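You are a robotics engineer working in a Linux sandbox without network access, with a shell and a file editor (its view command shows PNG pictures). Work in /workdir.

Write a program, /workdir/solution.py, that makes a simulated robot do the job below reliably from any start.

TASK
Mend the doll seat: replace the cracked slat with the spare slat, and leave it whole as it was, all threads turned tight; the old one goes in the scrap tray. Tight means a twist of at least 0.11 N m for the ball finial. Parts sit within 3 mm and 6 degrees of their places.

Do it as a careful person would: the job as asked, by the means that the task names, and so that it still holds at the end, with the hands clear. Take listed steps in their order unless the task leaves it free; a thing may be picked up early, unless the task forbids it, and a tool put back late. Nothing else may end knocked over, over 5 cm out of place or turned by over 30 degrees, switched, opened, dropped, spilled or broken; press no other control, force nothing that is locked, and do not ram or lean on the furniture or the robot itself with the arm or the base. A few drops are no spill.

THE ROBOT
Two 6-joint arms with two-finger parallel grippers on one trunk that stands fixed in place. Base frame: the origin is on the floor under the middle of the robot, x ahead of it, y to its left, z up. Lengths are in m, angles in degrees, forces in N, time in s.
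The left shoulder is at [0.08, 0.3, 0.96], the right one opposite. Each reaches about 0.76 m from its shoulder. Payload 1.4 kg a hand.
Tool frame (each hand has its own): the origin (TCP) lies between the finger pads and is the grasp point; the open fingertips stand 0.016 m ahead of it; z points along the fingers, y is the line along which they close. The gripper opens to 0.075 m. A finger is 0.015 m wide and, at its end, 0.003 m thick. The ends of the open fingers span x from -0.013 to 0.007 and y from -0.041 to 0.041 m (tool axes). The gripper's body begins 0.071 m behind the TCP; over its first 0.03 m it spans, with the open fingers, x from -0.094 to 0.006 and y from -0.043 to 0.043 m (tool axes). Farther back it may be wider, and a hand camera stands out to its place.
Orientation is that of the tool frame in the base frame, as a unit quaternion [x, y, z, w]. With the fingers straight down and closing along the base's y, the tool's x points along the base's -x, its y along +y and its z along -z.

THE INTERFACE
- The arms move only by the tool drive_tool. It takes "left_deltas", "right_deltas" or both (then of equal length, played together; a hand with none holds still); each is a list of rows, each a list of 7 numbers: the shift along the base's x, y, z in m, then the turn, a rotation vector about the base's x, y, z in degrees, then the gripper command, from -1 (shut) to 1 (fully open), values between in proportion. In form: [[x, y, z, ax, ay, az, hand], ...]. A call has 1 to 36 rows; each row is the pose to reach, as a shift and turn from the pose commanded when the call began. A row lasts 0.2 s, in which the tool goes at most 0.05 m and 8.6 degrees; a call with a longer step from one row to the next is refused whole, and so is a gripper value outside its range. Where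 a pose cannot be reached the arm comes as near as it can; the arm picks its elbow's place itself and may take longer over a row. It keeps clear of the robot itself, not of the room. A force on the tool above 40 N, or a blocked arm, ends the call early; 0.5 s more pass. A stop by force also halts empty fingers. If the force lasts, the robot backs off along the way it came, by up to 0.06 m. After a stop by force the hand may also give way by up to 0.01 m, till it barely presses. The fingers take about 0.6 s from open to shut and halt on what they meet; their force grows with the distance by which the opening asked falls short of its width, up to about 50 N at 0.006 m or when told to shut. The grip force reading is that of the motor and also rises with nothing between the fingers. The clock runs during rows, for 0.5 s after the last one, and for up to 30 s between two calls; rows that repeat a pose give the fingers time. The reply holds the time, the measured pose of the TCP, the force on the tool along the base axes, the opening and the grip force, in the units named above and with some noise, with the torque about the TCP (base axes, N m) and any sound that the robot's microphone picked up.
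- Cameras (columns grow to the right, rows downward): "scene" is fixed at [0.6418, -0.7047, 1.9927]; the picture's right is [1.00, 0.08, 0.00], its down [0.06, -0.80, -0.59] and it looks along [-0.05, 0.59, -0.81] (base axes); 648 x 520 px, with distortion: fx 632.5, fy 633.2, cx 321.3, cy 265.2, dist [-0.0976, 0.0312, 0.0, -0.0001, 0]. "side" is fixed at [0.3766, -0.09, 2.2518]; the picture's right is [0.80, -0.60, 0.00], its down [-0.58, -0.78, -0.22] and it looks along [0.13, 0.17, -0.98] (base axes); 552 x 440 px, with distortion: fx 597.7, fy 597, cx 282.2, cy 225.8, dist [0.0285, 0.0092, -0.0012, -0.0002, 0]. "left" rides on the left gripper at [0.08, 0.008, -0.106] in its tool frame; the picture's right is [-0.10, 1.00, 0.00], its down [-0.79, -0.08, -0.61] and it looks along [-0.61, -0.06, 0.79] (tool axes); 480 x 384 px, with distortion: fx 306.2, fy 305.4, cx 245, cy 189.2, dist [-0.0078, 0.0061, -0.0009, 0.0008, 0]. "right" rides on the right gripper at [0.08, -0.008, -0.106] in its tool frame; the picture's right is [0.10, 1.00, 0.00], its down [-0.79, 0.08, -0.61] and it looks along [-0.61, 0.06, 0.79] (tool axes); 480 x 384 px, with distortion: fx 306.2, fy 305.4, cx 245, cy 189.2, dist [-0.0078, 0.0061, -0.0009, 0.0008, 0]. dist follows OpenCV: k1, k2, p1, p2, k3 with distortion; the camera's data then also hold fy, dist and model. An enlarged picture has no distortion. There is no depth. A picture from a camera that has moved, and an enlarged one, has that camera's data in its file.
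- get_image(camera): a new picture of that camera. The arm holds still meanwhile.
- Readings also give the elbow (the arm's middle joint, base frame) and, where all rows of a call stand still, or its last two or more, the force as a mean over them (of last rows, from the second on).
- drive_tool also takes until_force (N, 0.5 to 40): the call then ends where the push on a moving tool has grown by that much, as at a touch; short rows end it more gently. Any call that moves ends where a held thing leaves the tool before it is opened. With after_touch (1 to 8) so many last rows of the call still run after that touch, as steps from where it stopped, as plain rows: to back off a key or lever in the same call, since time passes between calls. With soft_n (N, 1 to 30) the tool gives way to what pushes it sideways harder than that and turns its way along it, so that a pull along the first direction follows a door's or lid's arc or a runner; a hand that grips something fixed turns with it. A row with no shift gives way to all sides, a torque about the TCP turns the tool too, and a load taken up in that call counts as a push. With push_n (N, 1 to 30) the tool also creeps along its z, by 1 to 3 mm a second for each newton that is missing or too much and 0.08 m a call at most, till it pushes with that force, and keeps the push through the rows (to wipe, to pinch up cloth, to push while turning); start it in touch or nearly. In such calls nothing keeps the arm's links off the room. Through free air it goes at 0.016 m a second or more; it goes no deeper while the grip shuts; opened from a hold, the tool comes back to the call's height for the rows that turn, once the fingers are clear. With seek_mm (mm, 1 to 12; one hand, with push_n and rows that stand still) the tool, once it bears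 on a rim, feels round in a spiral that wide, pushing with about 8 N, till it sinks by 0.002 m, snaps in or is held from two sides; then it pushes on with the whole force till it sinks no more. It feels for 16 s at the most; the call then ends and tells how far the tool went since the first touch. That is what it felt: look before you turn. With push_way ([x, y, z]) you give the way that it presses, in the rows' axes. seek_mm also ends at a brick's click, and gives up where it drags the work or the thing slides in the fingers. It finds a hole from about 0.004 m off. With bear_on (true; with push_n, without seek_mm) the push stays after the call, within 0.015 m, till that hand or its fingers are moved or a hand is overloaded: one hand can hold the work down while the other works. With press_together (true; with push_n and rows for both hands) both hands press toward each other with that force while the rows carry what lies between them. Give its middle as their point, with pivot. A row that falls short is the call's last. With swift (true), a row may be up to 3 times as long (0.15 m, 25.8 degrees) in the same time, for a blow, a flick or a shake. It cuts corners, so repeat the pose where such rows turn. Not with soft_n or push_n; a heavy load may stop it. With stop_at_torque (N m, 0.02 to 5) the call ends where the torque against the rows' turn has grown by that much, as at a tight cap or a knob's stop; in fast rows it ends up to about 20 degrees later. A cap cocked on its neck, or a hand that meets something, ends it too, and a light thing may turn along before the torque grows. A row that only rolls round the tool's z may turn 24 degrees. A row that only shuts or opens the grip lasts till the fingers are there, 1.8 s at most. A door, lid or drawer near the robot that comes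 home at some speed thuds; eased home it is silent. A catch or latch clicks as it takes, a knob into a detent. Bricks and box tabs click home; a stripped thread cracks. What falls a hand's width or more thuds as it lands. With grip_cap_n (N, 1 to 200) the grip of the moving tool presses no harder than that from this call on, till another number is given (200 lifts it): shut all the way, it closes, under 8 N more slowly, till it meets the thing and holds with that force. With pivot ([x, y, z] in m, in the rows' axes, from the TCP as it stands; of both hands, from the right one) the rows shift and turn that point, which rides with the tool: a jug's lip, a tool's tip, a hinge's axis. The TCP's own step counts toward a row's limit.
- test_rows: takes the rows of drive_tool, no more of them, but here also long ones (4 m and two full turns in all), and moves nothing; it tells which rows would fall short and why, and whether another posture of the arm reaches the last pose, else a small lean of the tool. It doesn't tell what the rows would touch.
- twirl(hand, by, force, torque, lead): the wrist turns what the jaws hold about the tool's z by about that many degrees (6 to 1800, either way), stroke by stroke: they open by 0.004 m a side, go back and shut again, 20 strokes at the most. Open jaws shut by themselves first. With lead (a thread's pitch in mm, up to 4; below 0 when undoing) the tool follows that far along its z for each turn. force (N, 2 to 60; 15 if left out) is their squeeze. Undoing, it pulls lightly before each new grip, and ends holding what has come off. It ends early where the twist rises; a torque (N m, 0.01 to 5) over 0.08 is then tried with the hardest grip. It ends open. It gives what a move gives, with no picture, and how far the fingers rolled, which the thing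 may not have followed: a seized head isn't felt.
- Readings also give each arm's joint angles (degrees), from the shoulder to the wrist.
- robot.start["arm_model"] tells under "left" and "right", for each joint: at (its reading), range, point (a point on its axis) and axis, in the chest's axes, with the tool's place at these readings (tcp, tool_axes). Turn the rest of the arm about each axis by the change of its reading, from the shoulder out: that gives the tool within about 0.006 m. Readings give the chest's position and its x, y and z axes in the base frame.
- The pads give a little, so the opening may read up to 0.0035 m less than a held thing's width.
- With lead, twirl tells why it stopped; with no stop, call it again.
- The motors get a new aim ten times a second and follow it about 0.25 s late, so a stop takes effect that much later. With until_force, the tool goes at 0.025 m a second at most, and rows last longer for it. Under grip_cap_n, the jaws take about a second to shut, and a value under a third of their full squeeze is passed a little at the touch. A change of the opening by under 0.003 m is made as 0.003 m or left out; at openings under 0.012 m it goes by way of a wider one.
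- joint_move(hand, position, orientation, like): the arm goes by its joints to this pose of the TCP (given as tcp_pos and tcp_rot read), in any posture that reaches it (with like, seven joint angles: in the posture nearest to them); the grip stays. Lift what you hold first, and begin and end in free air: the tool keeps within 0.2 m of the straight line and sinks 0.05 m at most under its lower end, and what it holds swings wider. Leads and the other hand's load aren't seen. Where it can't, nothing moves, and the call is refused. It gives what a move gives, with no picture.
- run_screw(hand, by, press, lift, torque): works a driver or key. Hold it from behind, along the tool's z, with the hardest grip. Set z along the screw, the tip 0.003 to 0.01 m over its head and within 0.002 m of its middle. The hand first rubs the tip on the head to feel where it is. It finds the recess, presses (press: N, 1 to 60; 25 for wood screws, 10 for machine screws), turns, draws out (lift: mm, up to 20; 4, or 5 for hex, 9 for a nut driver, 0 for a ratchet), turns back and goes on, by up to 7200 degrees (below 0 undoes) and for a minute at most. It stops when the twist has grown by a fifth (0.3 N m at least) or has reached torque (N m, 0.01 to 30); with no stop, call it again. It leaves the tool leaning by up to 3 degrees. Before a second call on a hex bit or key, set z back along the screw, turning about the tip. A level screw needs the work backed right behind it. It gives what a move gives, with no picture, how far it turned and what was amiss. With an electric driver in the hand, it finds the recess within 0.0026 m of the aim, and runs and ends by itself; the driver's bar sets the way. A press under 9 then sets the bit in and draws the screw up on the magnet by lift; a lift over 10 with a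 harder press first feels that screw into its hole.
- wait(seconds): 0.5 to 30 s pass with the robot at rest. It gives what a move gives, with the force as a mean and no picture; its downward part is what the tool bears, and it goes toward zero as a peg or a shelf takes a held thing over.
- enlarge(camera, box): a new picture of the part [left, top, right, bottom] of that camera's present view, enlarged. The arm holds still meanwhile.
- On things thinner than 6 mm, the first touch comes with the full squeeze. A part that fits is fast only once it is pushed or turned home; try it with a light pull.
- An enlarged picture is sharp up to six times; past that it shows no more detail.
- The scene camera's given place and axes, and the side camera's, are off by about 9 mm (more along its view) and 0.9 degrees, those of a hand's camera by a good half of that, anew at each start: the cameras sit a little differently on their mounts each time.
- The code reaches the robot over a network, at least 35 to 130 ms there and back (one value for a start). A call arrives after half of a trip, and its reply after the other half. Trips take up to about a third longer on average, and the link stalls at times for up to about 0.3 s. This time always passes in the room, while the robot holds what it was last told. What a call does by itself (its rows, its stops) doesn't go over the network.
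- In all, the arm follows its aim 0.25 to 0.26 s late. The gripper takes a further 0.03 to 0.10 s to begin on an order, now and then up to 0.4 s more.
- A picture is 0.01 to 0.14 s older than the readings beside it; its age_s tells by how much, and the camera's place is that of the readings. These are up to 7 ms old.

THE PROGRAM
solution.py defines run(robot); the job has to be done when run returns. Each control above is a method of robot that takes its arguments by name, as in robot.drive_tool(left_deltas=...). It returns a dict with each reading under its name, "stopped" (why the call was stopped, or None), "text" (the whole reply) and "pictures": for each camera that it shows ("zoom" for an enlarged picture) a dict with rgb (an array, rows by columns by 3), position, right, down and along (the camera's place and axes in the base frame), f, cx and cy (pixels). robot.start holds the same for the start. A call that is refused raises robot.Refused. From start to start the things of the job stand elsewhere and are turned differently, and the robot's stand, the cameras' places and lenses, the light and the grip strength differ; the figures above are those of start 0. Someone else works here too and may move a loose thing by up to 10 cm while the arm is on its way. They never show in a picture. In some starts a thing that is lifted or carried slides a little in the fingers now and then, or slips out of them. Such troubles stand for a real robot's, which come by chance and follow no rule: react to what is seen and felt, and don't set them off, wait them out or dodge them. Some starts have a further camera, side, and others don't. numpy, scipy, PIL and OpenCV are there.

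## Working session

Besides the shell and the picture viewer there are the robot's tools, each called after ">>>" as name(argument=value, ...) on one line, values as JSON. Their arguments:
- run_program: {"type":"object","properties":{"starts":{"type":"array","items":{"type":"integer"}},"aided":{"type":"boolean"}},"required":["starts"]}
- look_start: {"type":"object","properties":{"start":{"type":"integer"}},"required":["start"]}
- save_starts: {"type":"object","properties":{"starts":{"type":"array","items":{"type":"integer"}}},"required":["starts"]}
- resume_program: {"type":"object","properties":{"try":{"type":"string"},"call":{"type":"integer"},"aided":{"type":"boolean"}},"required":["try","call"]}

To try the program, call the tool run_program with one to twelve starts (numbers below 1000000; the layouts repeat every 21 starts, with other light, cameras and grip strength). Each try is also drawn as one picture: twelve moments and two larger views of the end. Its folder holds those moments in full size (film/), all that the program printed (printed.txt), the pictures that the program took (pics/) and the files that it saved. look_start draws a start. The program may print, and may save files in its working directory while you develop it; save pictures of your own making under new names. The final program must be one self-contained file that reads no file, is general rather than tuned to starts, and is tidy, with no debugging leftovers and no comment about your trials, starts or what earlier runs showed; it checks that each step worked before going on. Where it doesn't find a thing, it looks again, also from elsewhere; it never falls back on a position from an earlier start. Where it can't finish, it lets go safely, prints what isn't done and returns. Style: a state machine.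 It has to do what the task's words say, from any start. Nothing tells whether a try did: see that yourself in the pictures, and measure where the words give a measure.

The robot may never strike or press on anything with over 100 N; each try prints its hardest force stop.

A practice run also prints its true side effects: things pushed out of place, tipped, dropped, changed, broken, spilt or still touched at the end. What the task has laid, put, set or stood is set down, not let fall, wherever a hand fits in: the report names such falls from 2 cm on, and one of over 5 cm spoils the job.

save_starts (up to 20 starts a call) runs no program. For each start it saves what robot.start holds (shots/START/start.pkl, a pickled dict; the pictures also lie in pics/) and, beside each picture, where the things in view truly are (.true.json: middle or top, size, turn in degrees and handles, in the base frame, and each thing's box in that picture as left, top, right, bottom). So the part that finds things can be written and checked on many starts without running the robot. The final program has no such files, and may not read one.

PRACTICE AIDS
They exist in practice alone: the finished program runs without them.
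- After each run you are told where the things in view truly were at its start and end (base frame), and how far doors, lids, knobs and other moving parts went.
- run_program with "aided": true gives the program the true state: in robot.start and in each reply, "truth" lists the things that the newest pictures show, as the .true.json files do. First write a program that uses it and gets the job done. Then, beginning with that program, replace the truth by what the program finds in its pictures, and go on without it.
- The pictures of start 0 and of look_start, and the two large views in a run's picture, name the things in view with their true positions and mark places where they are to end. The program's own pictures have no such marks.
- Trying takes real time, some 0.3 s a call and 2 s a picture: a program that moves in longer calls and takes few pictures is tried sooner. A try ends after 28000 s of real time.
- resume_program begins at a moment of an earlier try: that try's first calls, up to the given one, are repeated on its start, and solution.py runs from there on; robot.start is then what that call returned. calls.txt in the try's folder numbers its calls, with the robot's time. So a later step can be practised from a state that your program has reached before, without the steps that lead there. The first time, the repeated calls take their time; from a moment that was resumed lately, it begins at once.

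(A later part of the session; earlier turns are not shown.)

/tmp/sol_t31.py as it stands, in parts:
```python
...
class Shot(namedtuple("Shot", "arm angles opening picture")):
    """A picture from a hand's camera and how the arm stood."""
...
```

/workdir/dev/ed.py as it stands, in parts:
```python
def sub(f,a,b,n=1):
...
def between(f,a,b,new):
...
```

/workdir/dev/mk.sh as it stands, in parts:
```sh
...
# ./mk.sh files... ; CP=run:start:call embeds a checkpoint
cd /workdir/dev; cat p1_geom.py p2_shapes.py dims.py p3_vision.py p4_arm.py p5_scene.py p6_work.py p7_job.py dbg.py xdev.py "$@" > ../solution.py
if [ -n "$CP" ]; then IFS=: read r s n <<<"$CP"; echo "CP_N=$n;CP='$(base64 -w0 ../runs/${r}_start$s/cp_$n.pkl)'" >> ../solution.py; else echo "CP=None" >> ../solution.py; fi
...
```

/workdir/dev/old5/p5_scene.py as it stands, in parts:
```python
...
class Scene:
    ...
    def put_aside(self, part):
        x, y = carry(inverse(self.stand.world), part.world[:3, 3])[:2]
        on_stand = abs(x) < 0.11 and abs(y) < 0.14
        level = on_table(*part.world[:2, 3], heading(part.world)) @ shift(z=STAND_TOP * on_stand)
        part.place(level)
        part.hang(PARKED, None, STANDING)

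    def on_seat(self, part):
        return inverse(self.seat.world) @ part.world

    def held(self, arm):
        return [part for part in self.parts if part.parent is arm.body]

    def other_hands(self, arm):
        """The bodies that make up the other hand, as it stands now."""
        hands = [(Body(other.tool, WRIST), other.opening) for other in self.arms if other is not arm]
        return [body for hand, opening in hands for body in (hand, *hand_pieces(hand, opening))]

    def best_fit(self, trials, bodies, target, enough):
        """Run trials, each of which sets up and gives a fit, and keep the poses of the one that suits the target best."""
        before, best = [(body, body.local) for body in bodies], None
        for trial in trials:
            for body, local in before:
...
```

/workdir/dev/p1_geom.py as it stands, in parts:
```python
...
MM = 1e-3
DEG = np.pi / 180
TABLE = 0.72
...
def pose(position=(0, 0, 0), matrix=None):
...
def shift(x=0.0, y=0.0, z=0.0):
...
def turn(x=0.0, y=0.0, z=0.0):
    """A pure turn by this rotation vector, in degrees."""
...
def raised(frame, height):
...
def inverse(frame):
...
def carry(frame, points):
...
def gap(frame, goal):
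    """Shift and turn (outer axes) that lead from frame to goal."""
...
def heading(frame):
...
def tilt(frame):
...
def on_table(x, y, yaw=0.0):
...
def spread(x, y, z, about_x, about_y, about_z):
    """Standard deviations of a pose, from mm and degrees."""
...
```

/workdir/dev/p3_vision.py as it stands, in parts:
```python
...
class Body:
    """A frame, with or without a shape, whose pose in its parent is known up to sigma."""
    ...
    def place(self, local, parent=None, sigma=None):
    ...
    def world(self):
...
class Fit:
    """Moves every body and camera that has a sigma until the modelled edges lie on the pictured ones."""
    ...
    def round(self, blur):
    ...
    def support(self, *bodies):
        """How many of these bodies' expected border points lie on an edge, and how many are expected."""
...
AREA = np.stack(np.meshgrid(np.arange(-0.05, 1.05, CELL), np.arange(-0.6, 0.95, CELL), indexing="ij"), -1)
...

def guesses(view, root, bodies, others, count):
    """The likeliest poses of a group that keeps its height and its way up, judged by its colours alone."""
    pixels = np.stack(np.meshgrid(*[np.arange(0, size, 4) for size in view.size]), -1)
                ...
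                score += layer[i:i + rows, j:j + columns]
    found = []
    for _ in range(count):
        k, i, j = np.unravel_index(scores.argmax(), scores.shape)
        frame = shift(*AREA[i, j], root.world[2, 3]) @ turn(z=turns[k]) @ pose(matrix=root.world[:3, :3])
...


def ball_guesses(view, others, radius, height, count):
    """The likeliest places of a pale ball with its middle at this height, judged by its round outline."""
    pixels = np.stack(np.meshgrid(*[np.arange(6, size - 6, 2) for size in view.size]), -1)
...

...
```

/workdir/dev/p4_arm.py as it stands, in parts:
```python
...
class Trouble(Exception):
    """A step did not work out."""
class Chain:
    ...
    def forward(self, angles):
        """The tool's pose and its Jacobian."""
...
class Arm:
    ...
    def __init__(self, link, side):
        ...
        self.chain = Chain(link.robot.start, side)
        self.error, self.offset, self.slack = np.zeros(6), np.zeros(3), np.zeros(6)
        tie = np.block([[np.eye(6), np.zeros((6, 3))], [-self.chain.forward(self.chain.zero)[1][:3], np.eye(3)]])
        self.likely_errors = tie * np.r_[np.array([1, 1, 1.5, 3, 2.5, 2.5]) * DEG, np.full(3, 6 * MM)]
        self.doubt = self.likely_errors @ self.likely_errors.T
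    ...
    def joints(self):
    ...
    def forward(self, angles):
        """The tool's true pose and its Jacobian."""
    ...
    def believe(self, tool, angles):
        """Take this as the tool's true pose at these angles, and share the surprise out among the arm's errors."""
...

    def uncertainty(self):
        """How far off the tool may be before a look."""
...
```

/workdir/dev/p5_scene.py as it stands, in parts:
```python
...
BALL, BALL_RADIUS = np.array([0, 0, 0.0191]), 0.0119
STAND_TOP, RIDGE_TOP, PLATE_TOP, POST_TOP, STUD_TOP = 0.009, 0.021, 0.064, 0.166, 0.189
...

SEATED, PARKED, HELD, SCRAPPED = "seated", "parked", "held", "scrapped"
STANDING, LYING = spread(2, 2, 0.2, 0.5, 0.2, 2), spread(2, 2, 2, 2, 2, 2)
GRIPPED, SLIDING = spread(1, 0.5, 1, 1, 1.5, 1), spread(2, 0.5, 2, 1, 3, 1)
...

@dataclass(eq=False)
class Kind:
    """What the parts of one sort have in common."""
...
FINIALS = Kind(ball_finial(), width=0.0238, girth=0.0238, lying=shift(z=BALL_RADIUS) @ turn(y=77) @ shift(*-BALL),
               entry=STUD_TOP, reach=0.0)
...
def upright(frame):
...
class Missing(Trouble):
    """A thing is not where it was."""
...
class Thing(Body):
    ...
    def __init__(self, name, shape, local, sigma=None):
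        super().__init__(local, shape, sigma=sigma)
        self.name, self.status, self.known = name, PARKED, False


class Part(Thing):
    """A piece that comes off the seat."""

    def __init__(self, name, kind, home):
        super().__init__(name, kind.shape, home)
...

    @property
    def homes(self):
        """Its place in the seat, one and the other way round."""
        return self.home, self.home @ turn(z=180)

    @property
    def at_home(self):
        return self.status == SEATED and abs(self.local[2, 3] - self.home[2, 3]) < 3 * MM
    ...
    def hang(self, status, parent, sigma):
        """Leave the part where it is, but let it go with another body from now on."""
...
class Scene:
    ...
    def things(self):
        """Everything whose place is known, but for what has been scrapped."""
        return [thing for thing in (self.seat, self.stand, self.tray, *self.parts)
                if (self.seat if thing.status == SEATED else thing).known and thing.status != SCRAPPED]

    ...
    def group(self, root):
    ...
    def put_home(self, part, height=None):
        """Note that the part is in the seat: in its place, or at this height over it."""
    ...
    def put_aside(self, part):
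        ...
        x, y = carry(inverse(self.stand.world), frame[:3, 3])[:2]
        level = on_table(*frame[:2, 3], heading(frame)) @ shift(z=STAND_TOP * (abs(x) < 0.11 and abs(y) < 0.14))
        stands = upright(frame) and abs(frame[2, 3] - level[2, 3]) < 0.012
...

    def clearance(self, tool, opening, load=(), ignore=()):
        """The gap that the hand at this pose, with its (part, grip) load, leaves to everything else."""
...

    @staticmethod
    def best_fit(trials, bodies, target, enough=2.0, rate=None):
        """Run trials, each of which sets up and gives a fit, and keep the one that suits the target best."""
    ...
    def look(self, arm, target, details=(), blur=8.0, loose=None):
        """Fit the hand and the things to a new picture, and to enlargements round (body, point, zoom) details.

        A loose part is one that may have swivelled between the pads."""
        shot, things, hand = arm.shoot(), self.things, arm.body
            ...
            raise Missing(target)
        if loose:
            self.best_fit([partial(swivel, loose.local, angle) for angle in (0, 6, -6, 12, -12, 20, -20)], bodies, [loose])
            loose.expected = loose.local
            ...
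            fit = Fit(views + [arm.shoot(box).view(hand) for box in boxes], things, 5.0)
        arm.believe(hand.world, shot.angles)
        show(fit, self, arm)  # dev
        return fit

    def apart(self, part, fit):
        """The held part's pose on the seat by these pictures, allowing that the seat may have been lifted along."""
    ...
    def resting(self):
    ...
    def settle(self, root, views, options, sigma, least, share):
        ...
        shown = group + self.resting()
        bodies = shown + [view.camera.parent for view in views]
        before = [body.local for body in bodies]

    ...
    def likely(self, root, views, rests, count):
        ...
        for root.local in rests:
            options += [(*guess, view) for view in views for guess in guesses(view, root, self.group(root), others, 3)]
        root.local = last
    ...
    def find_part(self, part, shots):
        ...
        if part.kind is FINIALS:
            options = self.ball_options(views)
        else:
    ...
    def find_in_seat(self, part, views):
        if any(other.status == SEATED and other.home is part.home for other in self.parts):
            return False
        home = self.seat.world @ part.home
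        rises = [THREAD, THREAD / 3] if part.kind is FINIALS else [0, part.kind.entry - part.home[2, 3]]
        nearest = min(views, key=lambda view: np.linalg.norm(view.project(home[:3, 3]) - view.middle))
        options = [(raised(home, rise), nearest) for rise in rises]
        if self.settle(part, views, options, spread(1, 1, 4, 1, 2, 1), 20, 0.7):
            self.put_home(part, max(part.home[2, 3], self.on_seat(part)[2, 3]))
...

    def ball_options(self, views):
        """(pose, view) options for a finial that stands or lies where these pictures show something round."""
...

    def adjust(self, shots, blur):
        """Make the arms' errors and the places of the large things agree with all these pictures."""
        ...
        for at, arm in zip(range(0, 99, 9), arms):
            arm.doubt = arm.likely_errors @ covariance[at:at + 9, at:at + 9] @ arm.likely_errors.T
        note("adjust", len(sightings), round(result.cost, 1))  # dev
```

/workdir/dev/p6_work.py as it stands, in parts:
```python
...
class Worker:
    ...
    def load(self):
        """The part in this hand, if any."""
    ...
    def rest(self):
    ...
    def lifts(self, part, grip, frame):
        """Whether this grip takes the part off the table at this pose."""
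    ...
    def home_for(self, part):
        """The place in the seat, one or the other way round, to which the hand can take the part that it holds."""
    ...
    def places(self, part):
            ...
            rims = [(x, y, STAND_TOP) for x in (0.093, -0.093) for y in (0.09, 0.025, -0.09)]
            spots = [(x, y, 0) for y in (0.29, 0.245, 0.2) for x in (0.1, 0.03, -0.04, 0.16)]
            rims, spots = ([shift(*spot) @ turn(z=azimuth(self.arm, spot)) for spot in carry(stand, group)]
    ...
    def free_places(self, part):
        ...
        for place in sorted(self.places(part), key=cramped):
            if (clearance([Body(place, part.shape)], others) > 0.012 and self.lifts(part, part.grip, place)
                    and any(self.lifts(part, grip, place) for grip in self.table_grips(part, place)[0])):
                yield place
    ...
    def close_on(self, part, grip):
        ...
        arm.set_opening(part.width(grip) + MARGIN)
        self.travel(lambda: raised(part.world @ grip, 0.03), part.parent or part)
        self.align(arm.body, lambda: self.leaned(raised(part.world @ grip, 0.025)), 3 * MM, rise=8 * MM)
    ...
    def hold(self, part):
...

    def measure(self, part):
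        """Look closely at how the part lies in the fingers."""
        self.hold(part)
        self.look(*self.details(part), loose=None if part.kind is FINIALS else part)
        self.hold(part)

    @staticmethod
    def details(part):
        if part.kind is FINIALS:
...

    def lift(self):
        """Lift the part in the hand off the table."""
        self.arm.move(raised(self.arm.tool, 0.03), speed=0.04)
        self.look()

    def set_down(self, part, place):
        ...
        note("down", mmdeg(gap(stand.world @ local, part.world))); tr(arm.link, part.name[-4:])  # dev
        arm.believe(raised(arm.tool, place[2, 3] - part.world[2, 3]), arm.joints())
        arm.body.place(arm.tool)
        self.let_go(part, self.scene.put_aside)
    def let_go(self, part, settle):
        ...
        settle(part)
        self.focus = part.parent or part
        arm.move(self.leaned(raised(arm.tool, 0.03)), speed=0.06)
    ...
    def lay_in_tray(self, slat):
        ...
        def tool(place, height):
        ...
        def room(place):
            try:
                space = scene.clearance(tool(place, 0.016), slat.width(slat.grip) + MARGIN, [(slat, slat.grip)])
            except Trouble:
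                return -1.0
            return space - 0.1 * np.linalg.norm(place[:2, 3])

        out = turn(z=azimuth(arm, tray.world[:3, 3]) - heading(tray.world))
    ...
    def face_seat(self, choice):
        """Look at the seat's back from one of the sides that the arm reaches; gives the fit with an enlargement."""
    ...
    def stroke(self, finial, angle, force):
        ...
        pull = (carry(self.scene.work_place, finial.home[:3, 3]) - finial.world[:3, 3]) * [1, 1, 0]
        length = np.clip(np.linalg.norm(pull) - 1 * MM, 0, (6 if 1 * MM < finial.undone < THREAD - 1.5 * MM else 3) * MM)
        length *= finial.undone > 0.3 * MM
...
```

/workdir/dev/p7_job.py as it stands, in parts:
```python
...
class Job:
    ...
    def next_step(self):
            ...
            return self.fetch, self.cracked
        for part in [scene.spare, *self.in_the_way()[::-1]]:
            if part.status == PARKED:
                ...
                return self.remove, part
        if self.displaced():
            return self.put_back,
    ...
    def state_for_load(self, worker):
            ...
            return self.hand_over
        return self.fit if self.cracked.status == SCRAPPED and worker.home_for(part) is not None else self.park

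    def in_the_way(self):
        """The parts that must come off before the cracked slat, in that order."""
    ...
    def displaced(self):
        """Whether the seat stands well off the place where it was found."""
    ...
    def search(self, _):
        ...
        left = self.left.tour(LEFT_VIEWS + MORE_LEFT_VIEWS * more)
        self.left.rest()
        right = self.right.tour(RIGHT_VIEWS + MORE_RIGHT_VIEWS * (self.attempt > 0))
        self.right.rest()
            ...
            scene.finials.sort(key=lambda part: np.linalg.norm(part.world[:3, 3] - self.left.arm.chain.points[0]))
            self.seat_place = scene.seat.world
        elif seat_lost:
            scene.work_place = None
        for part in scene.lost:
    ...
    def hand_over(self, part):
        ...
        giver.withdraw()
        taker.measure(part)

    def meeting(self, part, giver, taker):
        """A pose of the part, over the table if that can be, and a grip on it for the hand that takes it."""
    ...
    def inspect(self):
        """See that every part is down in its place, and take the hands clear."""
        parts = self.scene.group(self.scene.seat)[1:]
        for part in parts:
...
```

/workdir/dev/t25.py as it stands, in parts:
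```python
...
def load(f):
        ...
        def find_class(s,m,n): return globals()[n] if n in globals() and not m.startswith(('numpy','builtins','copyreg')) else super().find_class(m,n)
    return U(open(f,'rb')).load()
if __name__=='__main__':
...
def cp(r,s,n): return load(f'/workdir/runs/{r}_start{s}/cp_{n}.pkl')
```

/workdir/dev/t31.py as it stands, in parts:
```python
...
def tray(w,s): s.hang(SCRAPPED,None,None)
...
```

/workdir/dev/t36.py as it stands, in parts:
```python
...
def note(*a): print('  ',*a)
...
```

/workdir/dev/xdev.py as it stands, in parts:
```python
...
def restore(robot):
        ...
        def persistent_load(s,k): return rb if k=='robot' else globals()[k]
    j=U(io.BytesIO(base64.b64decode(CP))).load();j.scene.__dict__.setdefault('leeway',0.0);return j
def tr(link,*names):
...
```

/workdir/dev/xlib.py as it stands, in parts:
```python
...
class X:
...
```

View /workdir/v/a.png

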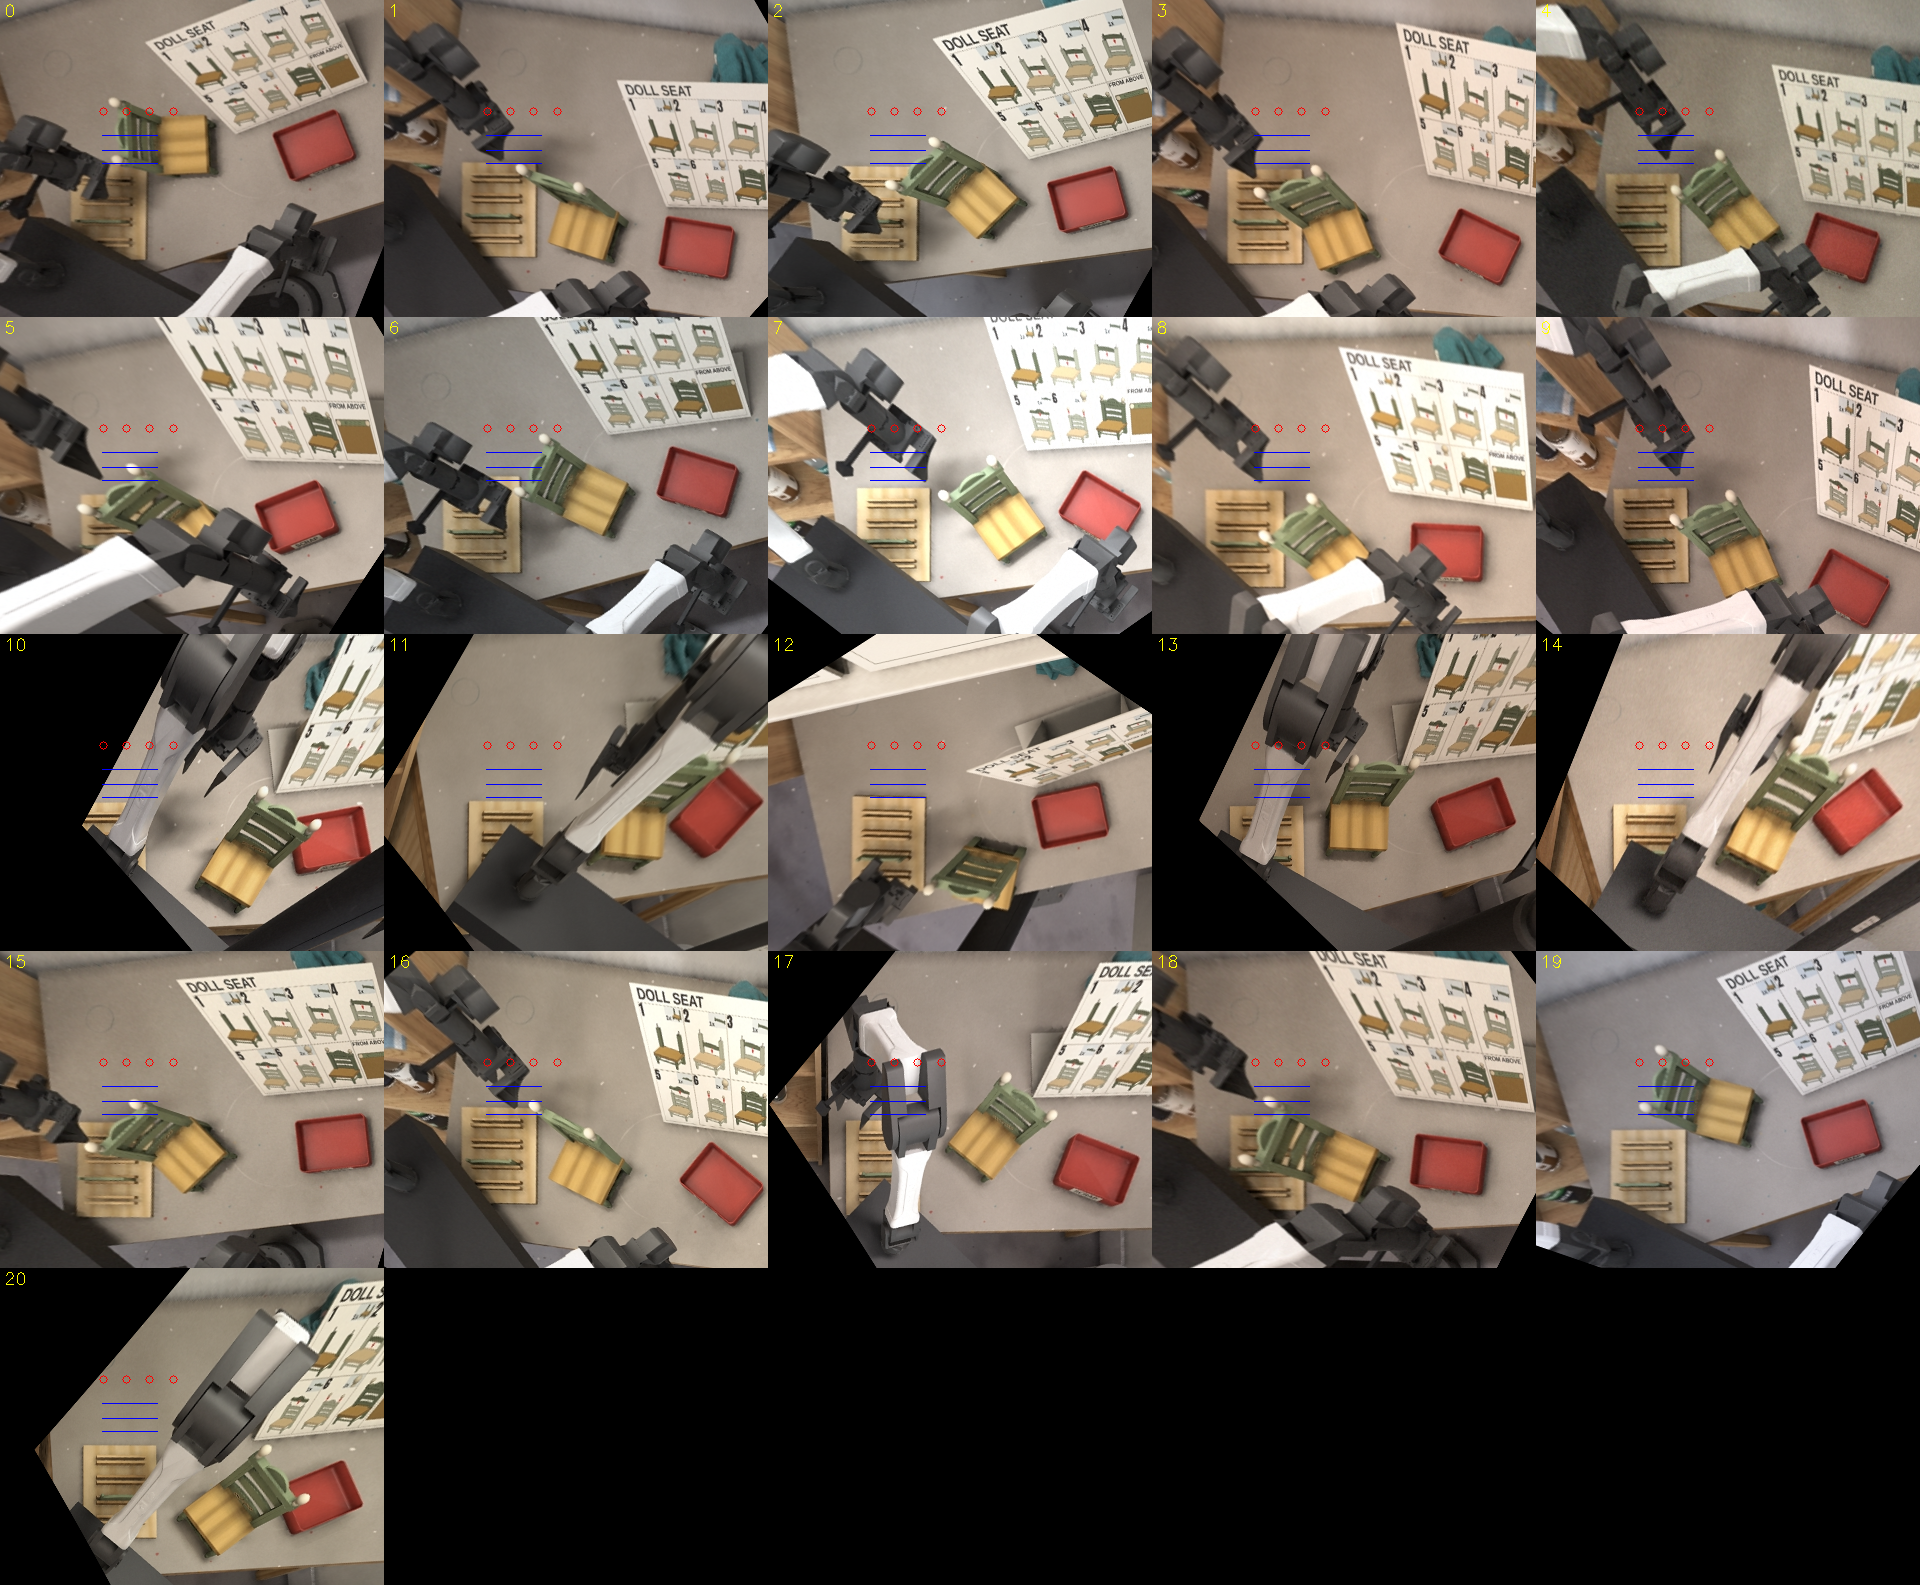

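```bash
cd /workdir/dev; mkdir -p bak10; cp p*.py bak10/; cat ed.py; cat > ch1.py <<'E'
from ed import *
# ---- arm
sub('p4_arm.py','''        self.error, self.offset, self.slack = np.zeros(6), np.zeros(3), np.zeros(6)
''','''        self.error, self.offset, self.slack = np.zeros(6), np.zeros(3), np.zeros(6)
        self.usual = self.error, self.offset
''')
sub('p4_arm.py','''    def uncertainty(self):''','''    def forget(self, share):
        """Draw the arm's errors back toward those that hold all over the table."""
        self.error = self.error + share * (self.usual[0] - self.error)
        self.offset = self.offset + share * (self.usual[1] - self.offset)

    def sees(self, tool, point):
        """Whether the camera shows this point ahead of the fingers with the tool at this pose."""
        right, down, along = carry(inverse(tool @ self.mount), point)
        return abs(right) < 0.7 * along and -0.55 * along < down < 0.3 * along

    def uncertainty(self):''')
# ---- vision
sub('p3_vision.py','''def guesses(view, root, bodies, others, count):
    """The likeliest poses of a group that keeps its height and its way up, judged by its colours alone."""''',
'''def guesses(view, root, bodies, others, allowed, count):
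    """The likeliest allowed poses of a group that keeps its height and its way up, judged by its colours alone."""''')
sub('p3_vision.py','''    found = []
    for _ in range(count):
        k, i, j =''','''    found, scores[:, ~allowed(AREA)] = [], -np.inf
    for _ in range(count):
        k, i, j =''')
sub('p3_vision.py','''def ball_guesses(view, others, radius, height, count):
    """The likeliest places of''','''def ball_guesses(view, others, radius, height, allowed, count):
    """The likeliest allowed places of''')
sub('p3_vision.py','''    found = []
    for _ in range(count):
        row, column''','''    found, scores[~allowed(middles)] = [], -1
    for _ in range(count):
        row, column''')
# ---- scene
sub('p5_scene.py','''        self.name, self.status, self.known = name, PARKED, False
''','''        self.name, self.status, self.known = name, PARKED, False
        self.last_seen, self.stray = np.zeros(2), np.inf

    def may_be_at(self, points):
        """Whether the thing, while it is lost, can have got to these points."""
        return np.linalg.norm(points[..., :2] - self.last_seen, axis=-1) < self.stray
''')
sub('p5_scene.py','''    @property
    def grip(self):''','''    @property
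    def landmark(self):
        """What has to show in a picture for the part's place to be sure."""
        return self.parent if self.status == SEATED else self

    @property
    def grip(self):''')
sub('p5_scene.py','''        return [thing for thing in (self.seat, self.stand, self.tray, *self.parts)
                if (self.seat if thing.status == SEATED else thing).known and thing.status != SCRAPPED]''',
'''        return [thing for thing in (self.seat, self.stand, self.tray, *self.parts)
                if thing.known and getattr(thing.parent, "known", True) and thing.status != SCRAPPED]''')
between('p5_scene.py','''        level = on_table(*frame[:2, 3], heading(frame))''','''    def clearance(self''','''        on_stand = abs(x) < 0.11 and abs(y) < 0.14
        level = on_table(*frame[:2, 3], heading(frame)) @ shift(z=STAND_TOP * on_stand)
        stands = upright(frame) and abs(frame[2, 3] - level[2, 3]) < 0.012
        if stands:
            part.place(level)
        elif part.kind is FINIALS and not upright(frame):
            axis = turn(z=np.arctan2(frame[1, 2], frame[0, 2]) / DEG) @ turn(y=tilt(frame))
            part.place(about_ball(carry(frame, BALL), axis))
        part.hang(PARKED, self.stand if on_stand else None, STANDING if stands else LYING)

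    def lose(self, thing):
        """Note that the thing has to be looked for: near its last place, and farther afield each time."""
        if not thing.known:
            thing.stray += 0.07
            return
        if thing in self.parts:
            thing.hang(PARKED, None, LYING)
        thing.known, thing.last_seen, thing.stray = False, thing.world[:2, 3], 0.2

''')
sub('p5_scene.py','''@dataclass(eq=False)
class Kind''','''def about_ball(middle, rest):
    """The pose of a finial that is turned like this frame and has the middle of its ball at this point."""
    return pose(middle, rest[:3, :3]) @ shift(*-BALL)


def directions(step):
    """Frames whose z axes point all ways, about this many degrees apart."""
    return [turn(z=yaw) @ turn(y=lean) for lean in range(0, 181, step)
            for yaw in np.linspace(0, 360, int(360 / step * np.sin(lean * DEG)) + 1, endpoint=False)]


@dataclass(eq=False)
class Kind''')
sub('p5_scene.py','''        A loose part is one that may have swivelled between the pads."""''','''        A loose part is one that may have turned between the pads."""''')
sub('p5_scene.py','''        if loose:
            self.best_fit([partial(swivel''','''        if loose and loose.kind is not FINIALS:
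            self.best_fit([partial(swivel''')
sub('p5_scene.py','''        arm.believe(hand.world, shot.angles)
        show(fit, self, arm)  # dev
        return fit
''','''        if loose and loose.kind is FINIALS:
            fit = self.orient(loose, fit)
        arm.believe(hand.world, shot.angles)
        if target is self.seat:
            self.recentre(arm, shot.angles)
        show(fit, self, arm)  # dev
        return fit

    def orient(self, finial, fit):
        """If the held finial does not suit these pictures, find which way it points; gives the better fit."""
        found, expected = fit.support(finial)
        if found >= 0.6 * expected:
            return fit
        hand, gripped = finial.parent, finial.local

        def trial(rest):
            finial.place(about_ball(carry(gripped, BALL), gripped @ rest), hand, spread(3, 3, 3, 10, 10, 1))
            return Fit(fit.views, [finial], 9.0)

        hand.sigma = None
        self.best_fit([partial(trial, rest) for rest in directions(30)], [finial], [finial])
        note("orient", found, expected, mmdeg(gap(gripped, finial.local)))  # dev
        finial.hang(HELD, hand, GRIPPED)
        return Fit(fit.views, self.things, 3.0)

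    def recentre(self, arm, angles):
        """The hand and the seat can drift together unseen: draw both a little toward where the joints have the hand."""
        hand = arm.body.world
        arm.forget(0.15)
        x, y, *_, yaw = gap(hand, arm.forward(angles)[0])
        move = shift(*hand[:2, 3] + (x, y)) @ turn(z=yaw / DEG) @ shift(*-hand[:2, 3])
        arm.body.local, self.seat.local = move @ hand, move @ self.seat.local
        arm.believe(arm.body.world, angles)
''')
sub('p5_scene.py','''for guess in guesses(view, root, self.group(root), others, 3)]''','''
                        for guess in guesses(view, root, self.group(root), others, root.may_be_at, 3)]''')
sub('p5_scene.py','''for view in views 
''','''for view in views
''')
sub('p5_scene.py','''options = self.ball_options(views)''','''options = self.ball_options(part, views)''')
sub('p5_scene.py','''        if any(other.status == SEATED and other.home is part.home for other in self.parts):
            return False
        home = self.seat.world @ part.home
''','''        home = self.seat.world @ part.home
        taken = any(other.status == SEATED and other.home is part.home for other in self.parts)
        if taken or not part.may_be_at(home[:3, 3]):
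            return False
''')
between('p5_scene.py','''    def ball_options''','''    def adjust''','''    def ball_options(self, finial, views):
        """(pose, view) options for a finial that stands or lies where these pictures show something round."""
        balls = [(*guess, view) for view in views for floor in (STAND_TOP / 2, PLATE_TOP) for guess
                 in ball_guesses(view, self.resting(), BALL_RADIUS, TABLE + floor + BALL_RADIUS, finial.may_be_at, 2)]
        rests = [np.eye(4)] + [turn(z=yaw) @ turn(y=lean) for lean in (77, 130) for yaw in range(0, 360, 60)]
        return [(about_ball(ball, rest), view)
                for score, ball, view in sorted(balls, key=lambda ball: -ball[0])[:5] for rest in rests if score > 0]

''')
sub('p5_scene.py','''@ arm.likely_errors.T
        note("adjust"''','''@ arm.likely_errors.T
            arm.usual = arm.error, arm.offset
        note("adjust"''')
# ---- work
sub('p6_work.py','''0.03), part.parent or part)''','''0.03), part.landmark)''')
sub('p6_work.py','''self.focus = part.parent or part''','''self.focus = part.landmark''')
sub('p6_work.py','''loose=None if part.kind is FINIALS else part)''','''loose=part)''')
sub('p6_work.py','''for y in (0.29, 0.245, 0.2) for x in (0.1, 0.03, -0.04, 0.16)]''','''for y in (0.315, 0.28, 0.24, 0.2) for x in (0.11, 0.04, -0.03, 0.18)]''')
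sub('p6_work.py','''            if (clearance([Body(place, part.shape)], others) > 0.012 and self.lifts(part, part.grip, place)
''','''            apart = min(clearance([Body(place, part.shape)], [other]) - 0.015 * (other in scene.finials) for other in others)
            if (apart > 0.012 and self.lifts(part, part.grip, place)
''')
sub('p6_work.py','''        arm.believe(raised(arm.tool, place[2, 3] - part.world[2, 3]), arm.joints())
''','''        if part.world[2, 3] - place[2, 3] > 0.018:
            raise Trouble(f"something is in the way of the {part.name}")
        arm.believe(raised(arm.tool, place[2, 3] - part.world[2, 3]), arm.joints())
''')
sub('p6_work.py','''            return space - 0.1 * np.linalg.norm(place[:2, 3])
''','''            return min(space, 0.012) + 0.008 * in_view - 0.1 * np.linalg.norm(place[:2, 3])
''')
sub('p6_work.py','''[(slat, slat.grip)])
''','''[(slat, slat.grip)])
                in_view = arm.sees(tool(place, 0.05), tray.world[:3, 3])
''')
sub('p6_work.py','''    def lift(self):
        """Lift the part in the hand off the table."""
        self.arm.move(raised(self.arm.tool, 0.03), speed=0.04)
        self.look()
''','''    def lift(self):
        """Lift the part in the hand off the table."""
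        self.arm.move(raised(self.arm.tool, 0.03), speed=0.04)
        self.measure(self.load)
''')
# ---- job
between('p7_job.py','''        for part in [scene.spare, *self.in_the_way()[::-1]]:''','''        if self.displaced():''','''        if to_do := self.to_do():
            part, seated = to_do[0], [other for other in self.order() if other.status == SEATED]
            if part.kind is FINIALS:
                return self.tighten if part in seated else self.fetch, part
            return (self.remove, seated[-1]) if seated and seated[-1] in to_do else (self.fetch, part)
''')
sub('p7_job.py','''        return self.fit if self.cracked.status == SCRAPPED and worker.home_for(part) is not None else self.park
''','''        due = self.cracked.status == SCRAPPED and part is self.to_do()[0]
        return self.fit if due and worker.home_for(part) is not None else self.park

    def order(self):
        """The parts of the mended seat in the order in which they go in."""
        scene = self.scene
        return [*(scene.spare if slat is self.cracked else slat for slat in scene.slats), scene.rail, *scene.finials[::-1]]

    def to_do(self):
        """The same, from the first that is not yet in its place."""
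        return list(dropwhile(lambda part: part.at_home and part.tight, self.order()))
''')
sub('p7_job.py','''            self.seat_place = scene.seat.world
''','''            self.seat_place = scene.seat.world
            scene.spare.last_seen, scene.spare.stray = scene.stand.world[:2, 3], 0.16
''')
sub('p7_job.py','''        taker.measure(part)
''','''        taker.measure(part)
        taker.arm.forget(1.0)
''')
between('p7_job.py','''        parts = self.scene.group(self.scene.seat)[1:]''','''        self.left.rest()
        self.inspected''','''        for part in self.order():
            part.place(part.home, part.parent, spread(1, 1, 3, 1, 1, 1))
        fit = self.left.face_seat(self.attempt)
        note("inspect", [(part.name[:6], *fit.support(part), float(mmdeg(gap(part.home, part.local))[2])) for part in self.order()])  # dev
        for part in self.order():
            found, expected = fit.support(part)
            if found < 0.4 * expected - 4 or part.local[2, 3] - part.home[2, 3] > 4.5 * MM:
                raise Missing(part, "in its place")
            self.scene.put_home(part)
''')
E
python3 ch1.py; head -20 p1_geom.py; grep -n "def shift" -A3 p1_geom.py; cat mk.sh; cat t36.py
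```

```text
def sub(f,a,b,n=1):
    s=open(f).read(); assert s.count(a)==n,(f,a,s.count(a)); open(f,'w').write(s.replace(a,b))
def between(f,a,b,new):
    s=open(f).read(); assert s.count(a)==1,(f,a,s.count(a)); i=s.index(a); k=s.index(b,i+1) if b else len(s); open(f,'w').write(s[:i]+new+s[k:])
from collections import Counter, namedtuple
from dataclasses import dataclass
from functools import partial
from itertools import islice, product

import cv2
import numpy as np
from scipy.ndimage import median_filter
from scipy.optimize import least_squares
from scipy.spatial import ConvexHull
from scipy.spatial.transform import Rotation

MM = 1e-3
DEG = np.pi / 180
TABLE = 0.72


# ---------------------------------------------------------------- poses (4 x 4 matrices)

def rotation(vector):
41:def shift(x=0.0, y=0.0, z=0.0):
42-    return pose((x, y, z))
43-
44-
#!/bin/bash
# ./mk.sh files... ; CP=run:start:call embeds a checkpoint
cd /workdir/dev; cat p1_geom.py p2_shapes.py dims.py p3_vision.py p4_arm.py p5_scene.py p6_work.py p7_job.py dbg.py xdev.py "$@" > ../solution.py
if [ -n "$CP" ]; then IFS=: read r s n <<<"$CP"; echo "CP_N=$n;CP='$(base64 -w0 ../runs/${r}_start$s/cp_$n.pkl)'" >> ../solution.py; else echo "CP=None" >> ../solution.py; fi
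python3 -m py_compile ../solution.py
exec(open('t25.py').read().replace('__main__','x'))
def note(*a): print('  ',*a)
def shots_of(r,s,n):
    j=cp(r,s,n);S,T=pickle.load(open(f'/workdir/runs/{r}_start{s}/shots_{n}.pkl','rb'))
    j.link.call=None
    arms={a.side:a for a in j.scene.arms}
    return j,[Shot(arms[k],a,o,p) for k,a,o,p in S],T
def replay(j,shots):
    q=[[s for s in shots if s.arm.side==k] for k in('left','right')]
    j.left.tour=lambda v:q[0];j.right.tour=lambda v:q[1];j.left.rest=j.right.rest=lambda:None
    j.search(None)
def dumpshots(*a): pass
if __name__=='__main__':
    j,shots,T=shots_of(*sys.argv[1:4])
    orig=Scene.likely
    def lk(s,root,views,rests,count):
        o=orig(s,root,views,rests,count)
        if root in s.parts: print([((f[:3,3]*1e3).round().tolist(),round(heading(f)),views.index(v)) for f,v in o])
        return o
    Scene.likely=lk
    try: replay(j,shots)
    except Trouble as e: print(e)
    print([(t['name'],t['centre']) for t in T if 'spare' in t['name']])
    from mont import mont
    mont([s.picture['rgb'][...,::-1] for s in shots[:6]],'/workdir/v/a.png',3)
```

```bash
cd /workdir/dev; cat > ch2.py <<'E'
from ed import *
sub('p1_geom.py','import islice, product','import dropwhile, islice, product')
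sub('p5_scene.py','''        A loose part is one that may have turned between the pads."""''','''        A loose part is one that may have swivelled between the pads."""''')
sub('p5_scene.py','''        if loose and loose.kind is not FINIALS:''','''        if loose:''')
sub('p5_scene.py','''        if loose and loose.kind is FINIALS:
            fit = self.orient(loose, fit)
''','')
between('p5_scene.py','''    def orient(self''','''    def recentre''','''    def orient(self, finial, fit):
        """If the held finial does not suit these pictures, find which way it points."""
        found, expected = fit.support(finial)
        if found >= ORIENT[0] * expected:
            return
        hand, gripped = finial.parent, finial.local

        def trial(rest):
            finial.place(about_ball(carry(gripped, BALL), gripped @ rest), hand, spread(3, 3, 3, 10, 10, 1))
            return Fit(fit.views, [finial], 9.0)

        hand.sigma = None
        _, best, out_of = self.best_fit([partial(trial, rest) for rest in directions(30)], [finial], [finial])
        note("orient", found, expected, best, out_of, mmdeg(gap(gripped, finial.local)))  # dev
        finial.place(finial.local if best / out_of > found / expected + 0.15 else gripped, hand, GRIPPED)

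''')
sub('p5_scene.py','''        if thing in self.parts:
            thing.hang(PARKED, None, LYING)
''','''        for arm in self.arms:
            arm.body.place(arm.tool)
        if thing in self.parts:
            thing.hang(PARKED, None, LYING)
''')
sub('p5_scene.py','SEATED, PARKED, HELD, SCRAPPED =','ORIENT = [0.65]\nSEATED, PARKED, HELD, SCRAPPED =')
between('p6_work.py','''    def measure(self, part):''','''    @staticmethod
    def details''','''    def measure(self, part):
        """Look closely at how the part lies in the fingers; gives the fit."""
        self.hold(part)
        fit = self.look(*self.details(part), loose=None if part.kind is FINIALS else part)
        self.hold(part)
        return fit

''')
sub('p6_work.py','''        self.measure(self.load)
''','''        fit = self.measure(self.load)
        if self.load.kind is FINIALS:
            self.scene.orient(self.load, fit)
''')
sub('p6_work.py','''np.linalg.norm(pull) - 1 * MM, 0''','''np.linalg.norm(pull) - 2.5 * MM, 0''')
sub('xdev.py','''j.scene.__dict__.setdefault('leeway',0.0);return j''','''return patch(j)
def patch(j):
    s=j.scene
    for a in s.arms: a.__dict__.setdefault('usual',(a.error,a.offset))
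    for t in (s.seat,s.stand,s.tray,*s.parts):
        if not hasattr(t,'stray'): t.last_seen,t.stray=t.world[:2,3],(0.2 if j.seat_place is not None else np.inf)
    return j''')
sub('t25.py',"return U(open(f,'rb')).load()","return patch(U(open(f,'rb')).load())")
E
python3 ch2.py; ./mk.sh e26.py; cat > t48.py <<'E'
exec(open('t36.py').read().split("if __name__")[0])
import time
for r,s,n in (('053',3,1137),('053',11,1215),('053',10,1367),('053',10,1437),('053',3,994),('053',8,557)):
    j,shots,T=shots_of(r,s,n);t=time.time();print(r,s,n,[(p.name,(p.last_seen*1e3).round()) for p in j.scene.lost])
    j.scene.spare.stray=.2
    try: replay(j,shots)
    except Trouble as e: print(e)
    print('    truth',[(t['name'],t['centre'],t['yaw'],t['tilt']) for t in T if ('finial' in t['name'] or 'tray' in t['name']) and t['centre'][2]<.8],round(time.time()-t))
E
python3 t48.py; ls ../runs/053_start10/pics | sed -n 1,6p;  ls ../runs/053_start10/pics | wc -l
```

```text
053 3 1137 []
    truth [('ball finial', [0.442, 0.322, 0.744], -2.0, 0), ('ball finial', [0.606, 0.465, 0.735], 18.0, 0), ('scrap tray', [0.737, -0.176, 0.737], -66.0, 0)] 0
053 11 1215 []
    truth [('ball finial', [0.216, 0.27, 0.744], -91.0, 0), ('ball finial', [0.503, 0.572, 0.734], 52.0, 139), ('scrap tray', [0.666, -0.034, 0.737], -7.0, 0)] 0
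053 10 1367 [('left finial', array([72., -0.]))]
   find left finial 20 25 3 [196. 155. 821.] 132 59
    truth [('ball finial', [0.355, 0.402, 0.744], -47.0, 0), ('ball finial', [0.495, -0.154, 0.732], -134.0, 73), ('scrap tray', [0.674, -0.061, 0.737], -38.0, 0)] 74
053 10 1437 []
    truth [('ball finial', [0.355, 0.402, 0.744], -47.0, 0), ('ball finial', [0.495, -0.154, 0.732], -134.0, 73), ('scrap tray', [0.674, -0.061, 0.737], -38.0, 0)] 0
053 3 994 []
    truth [('ball finial', [0.442, 0.322, 0.744], -2.0, 0), ('ball finial', [0.606, 0.465, 0.735], 18.0, 0), ('scrap tray', [0.737, -0.176, 0.737], -66.0, 0)] 0
053 8 557 []
    truth [('ball finial', [0.371, 0.33, 0.744], 21.0, 0), ('ball finial', [0.322, 0.286, 0.744], -3.0, 0), ('scrap tray', [0.601, -0.12, 0.737], -50.0, 0)] 0
000_left.json
000_left.png
000_right.json
000_right.png
000_scene.json
000_scene.png
966
```

```bash
cd /workdir/dev; cat > t48.py <<'E'
exec(open('t36.py').read().split("if __name__")[0])
import time
for r,s,n,c in (('053',3,1137,1084),('053',11,1215,1162),('053',10,1367,1314),('053',10,1437,1314),('053',3,994,941),('053',8,557,504)):
    S,T=pickle.load(open(f'/workdir/runs/{r}_start{s}/shots_{n}.pkl','rb'));j=cp(r,s,c);j.link.call=None
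    arms={a.side:a for a in j.scene.arms};shots=[Shot(arms[k],a,o,p) for k,a,o,p in S]
    for p in j.scene.lost: p.known=True;j.scene.lose(p)
    t=time.time();print(r,s,n,[(p.name,(p.last_seen*1e3).round()) for p in j.scene.lost])
    try: replay(j,shots)
    except Trouble as e: print(e)
    print('    truth',[(t['name'],t['centre'],t['yaw'],t['tilt']) for t in T if ('finial' in t['name'] or 'tray' in t['name']) and t['centre'][2]<.8],round(time.time()-t))
E
python3 t48.py
```

```text
053 3 1137 [('left finial', array([564., 461.]))]
   find left finial 67 71 10 [598. 469. 721.] 6 -2
    truth [('ball finial', [0.442, 0.322, 0.744], -2.0, 0), ('ball finial', [0.606, 0.465, 0.735], 18.0, 0), ('scrap tray', [0.737, -0.176, 0.737], -66.0, 0)] 133
053 11 1215 [('left finial', array([517., 483.]))]
   find left finial 102 106 9 [504. 587. 743.] 134 50
    truth [('ball finial', [0.216, 0.27, 0.744], -91.0, 0), ('ball finial', [0.503, 0.572, 0.734], 52.0, 139), ('scrap tray', [0.666, -0.034, 0.737], -7.0, 0)] 124
053 10 1367 [('left finial', array([468.,  19.]))]
   find left finial 11 71 7 [468.  20. 912.] 1 -70
   find left finial 69 72 7 [ 527. -156.  725.] 80 118
    truth [('ball finial', [0.355, 0.402, 0.744], -47.0, 0), ('ball finial', [0.495, -0.154, 0.732], -134.0, 73), ('scrap tray', [0.674, -0.061, 0.737], -38.0, 0)] 134
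053 10 1437 [('left finial', array([468.,  19.]))]
   find left finial 15 111 9 [468.  19. 917.] 1 -70
   find left finial 74 75 8 [ 529. -156.  725.] 79 138
    truth [('ball finial', [0.355, 0.402, 0.744], -47.0, 0), ('ball finial', [0.495, -0.154, 0.732], -134.0, 73), ('scrap tray', [0.674, -0.061, 0.737], -38.0, 0)] 148
053 3 994 [('top rail', array([491., 477.]))]
   find top rail 333 345 9 [445. 448. 722.] 1 -45
    truth [('ball finial', [0.442, 0.322, 0.744], -2.0, 0), ('ball finial', [0.606, 0.465, 0.735], 18.0, 0), ('scrap tray', [0.737, -0.176, 0.737], -66.0, 0)] 26
053 8 557 [('scrap tray', array([ 625., -127.]))]
   find scrap tray 140 190 1 [ 615. -128.  720.] 0 131
    truth [('ball finial', [0.371, 0.33, 0.744], 21.0, 0), ('ball finial', [0.322, 0.286, 0.744], -3.0, 0), ('scrap tray', [0.601, -0.12, 0.737], -50.0, 0)] 4
```

```bash
cd /workdir; ls runs/053_start10/pics | sed -n '700,712p' | tr '\n' ' '; sed -n 1198,1206p runs/053_start10/calls.txt | cut -c1-200; f=$(ls runs/053_start10/pics/*zoom.json | tail -1); cat $f | cut -c1-900
```

```text
641_left.png 643_left.json 643_left.png 645_left.json 645_left.png 652_left.json 652_left.png 659_left.json 659_left.png 661_left.json 661_left.png 663_left.json 663_left.png 1198 1714.5 s joint_move
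1199 1714.7 s get_image
1200 1716.2 s drive_tool
1201 1716.4 s get_image
1202 1716.9 s get_image
1203 1717.3 s enlarge
1204 1719.1 s drive_tool
1205 1719.3 s get_image
1206 1720.6 s drive_tool
{"position": [0.4132, 0.2026, 1.0095], "right": [0.9618, 0.2622, -0.0783], "down": [0.2332, -0.6358, 0.7357], "along": [0.143, -0.7259, -0.6727], "f": 914.2, "cx": 183.2, "cy": 36.4, "age_s": 0.076}
```

```bash
cd /workdir/dev; cat > t49.py <<'E'
exec(open('t36.py').read().split("if __name__")[0])
import glob,re,json,time,os
def pic(run,n):
    f=[f for f in glob.glob(f'../runs/{run}/pics/{n:03d}_*.json')][0];d=json.load(open(f));d['rgb']=cv2.imread(f[:-4]+'png')[...,::-1];return d
ORIENT[0]=2
for run in sys.argv[1:]:
    calls={int(l.split()[0]):l.split()[3] for l in open(f'../runs/{run}/calls.txt') if l[0].isdigit()}
    for n,tag in re.findall(r'## cp (\d+) ((?:park|fit) \w+ finial)',open(f'../runs/{run}/log.txt').read()):
        j=load(f'../runs/{run}/cp_{n}.pkl');a=j.left.arm;p=j.left.load
        k=min(k for k in calls if k>int(n) and calls[k]=='enlarge')
        views=[Shot(a,None,a.opening,pic(run,i)).view(a.body) for i in (k-1,k)]
        a.body.sigma=None;j.left.hold(p);fit=Fit(views,[p],5.0);t=time.time()
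        print(run,tag,end=' ');j.scene.orient(p,fit)
E
(python3 t49.py 053_start{10,11,14,3,1,9} > /tmp/a.txt & python3 t49.py 053_start{4,7,6,8,17,18} > /tmp/b.txt; wait); cat /tmp/a.txt /tmp/b.txt | cut -c1-140
```

```text
053_start10 park right finial    orient 102 102 101 102 [-0.14 -0.02  0.2   0.07 -0.18 -0.12]Traceback (most recent call last):
  File "/workdir/dev/t49.py", line 11, in <module>
    views=[Shot(a,None,a.opening,pic(run,i)).view(a.body) for i in (k-1,k)]
                                 ~~~^^^^^^^
  File "/workdir/dev/t49.py", line 4, in pic
    f=[f for f in glob.glob(f'../runs/{run}/pics/{n:03d}_*.json')][0];d=json.load(open(f));d['rgb']=cv2.imread(f[:-4]+'png')[...,::-1];return d
      ~~~~~~~~~~~~~~~~~~~~~~~~~~~~~~~~~~~~~~~~~~~~~~~~~~~~~~~~~~~~^^^
IndexError: list index out of range
Traceback (most recent call last):
  File "/workdir/dev/t49.py", line 11, in <module>
    views=[Shot(a,None,a.opening,pic(run,i)).view(a.body) for i in (k-1,k)]
                                 ~~~^^^^^^^
  File "/workdir/dev/t49.py", line 4, in pic
    f=[f for f in glob.glob(f'../runs/{run}/pics/{n:03d}_*.json')][0];d=json.load(open(f));d['rgb']=cv2.imread(f[:-4]+'png')[...,::-1];return d
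      ~~~~~~~~~~~~~~~~~~~~~~~~~~~~~~~~~~~~~~~~~~~~~~~~~~~~~~~~~~~~^^^
IndexError: list index out of range
```

```bash
cd /workdir; ls runs/053_start10/pics | grep png | sort -n | awk 'NR<12 || (NR>100 && NR<112) || NR>470' | tr '\n' ' '; grep -c -E "get_image|enlarge" runs/053_start10/calls.txt; sed -n 170,182p runs/053_start10/calls.txt
```

```text
000_left.png 000_right.png 000_scene.png 000_side.png 003_left.png 007_left.png 010_left.png 014_left.png 018_left.png 022_left.png 029_right.png 424_zoom.png 427_left.png 431_left.png 432_left.png 433_zoom.png 434_left.png 435_zoom.png 438_left.png 440_left.png 443_left.png 444_left.png 1560_left.png 1563_left.png 1566_left.png 1569_left.png 1572_left.png 1575_left.png 1578_left.png 1582_left.png 1588_right.png 1591_right.png 1594_right.png 1597_right.png 1606_left.png 479
170 365.5 s get_image
171 366.1 s enlarge
172 368.4 s drive_tool
173 372.3 s drive_tool
174 372.4 s get_image
175 373.9 s drive_tool
176 375.0 s drive_tool
177 376.0 s drive_tool
178 377.1 s drive_tool
179 378.1 s drive_tool
180 379.2 s drive_tool
181 379.3 s get_image
182 381.6 s drive_tool
```

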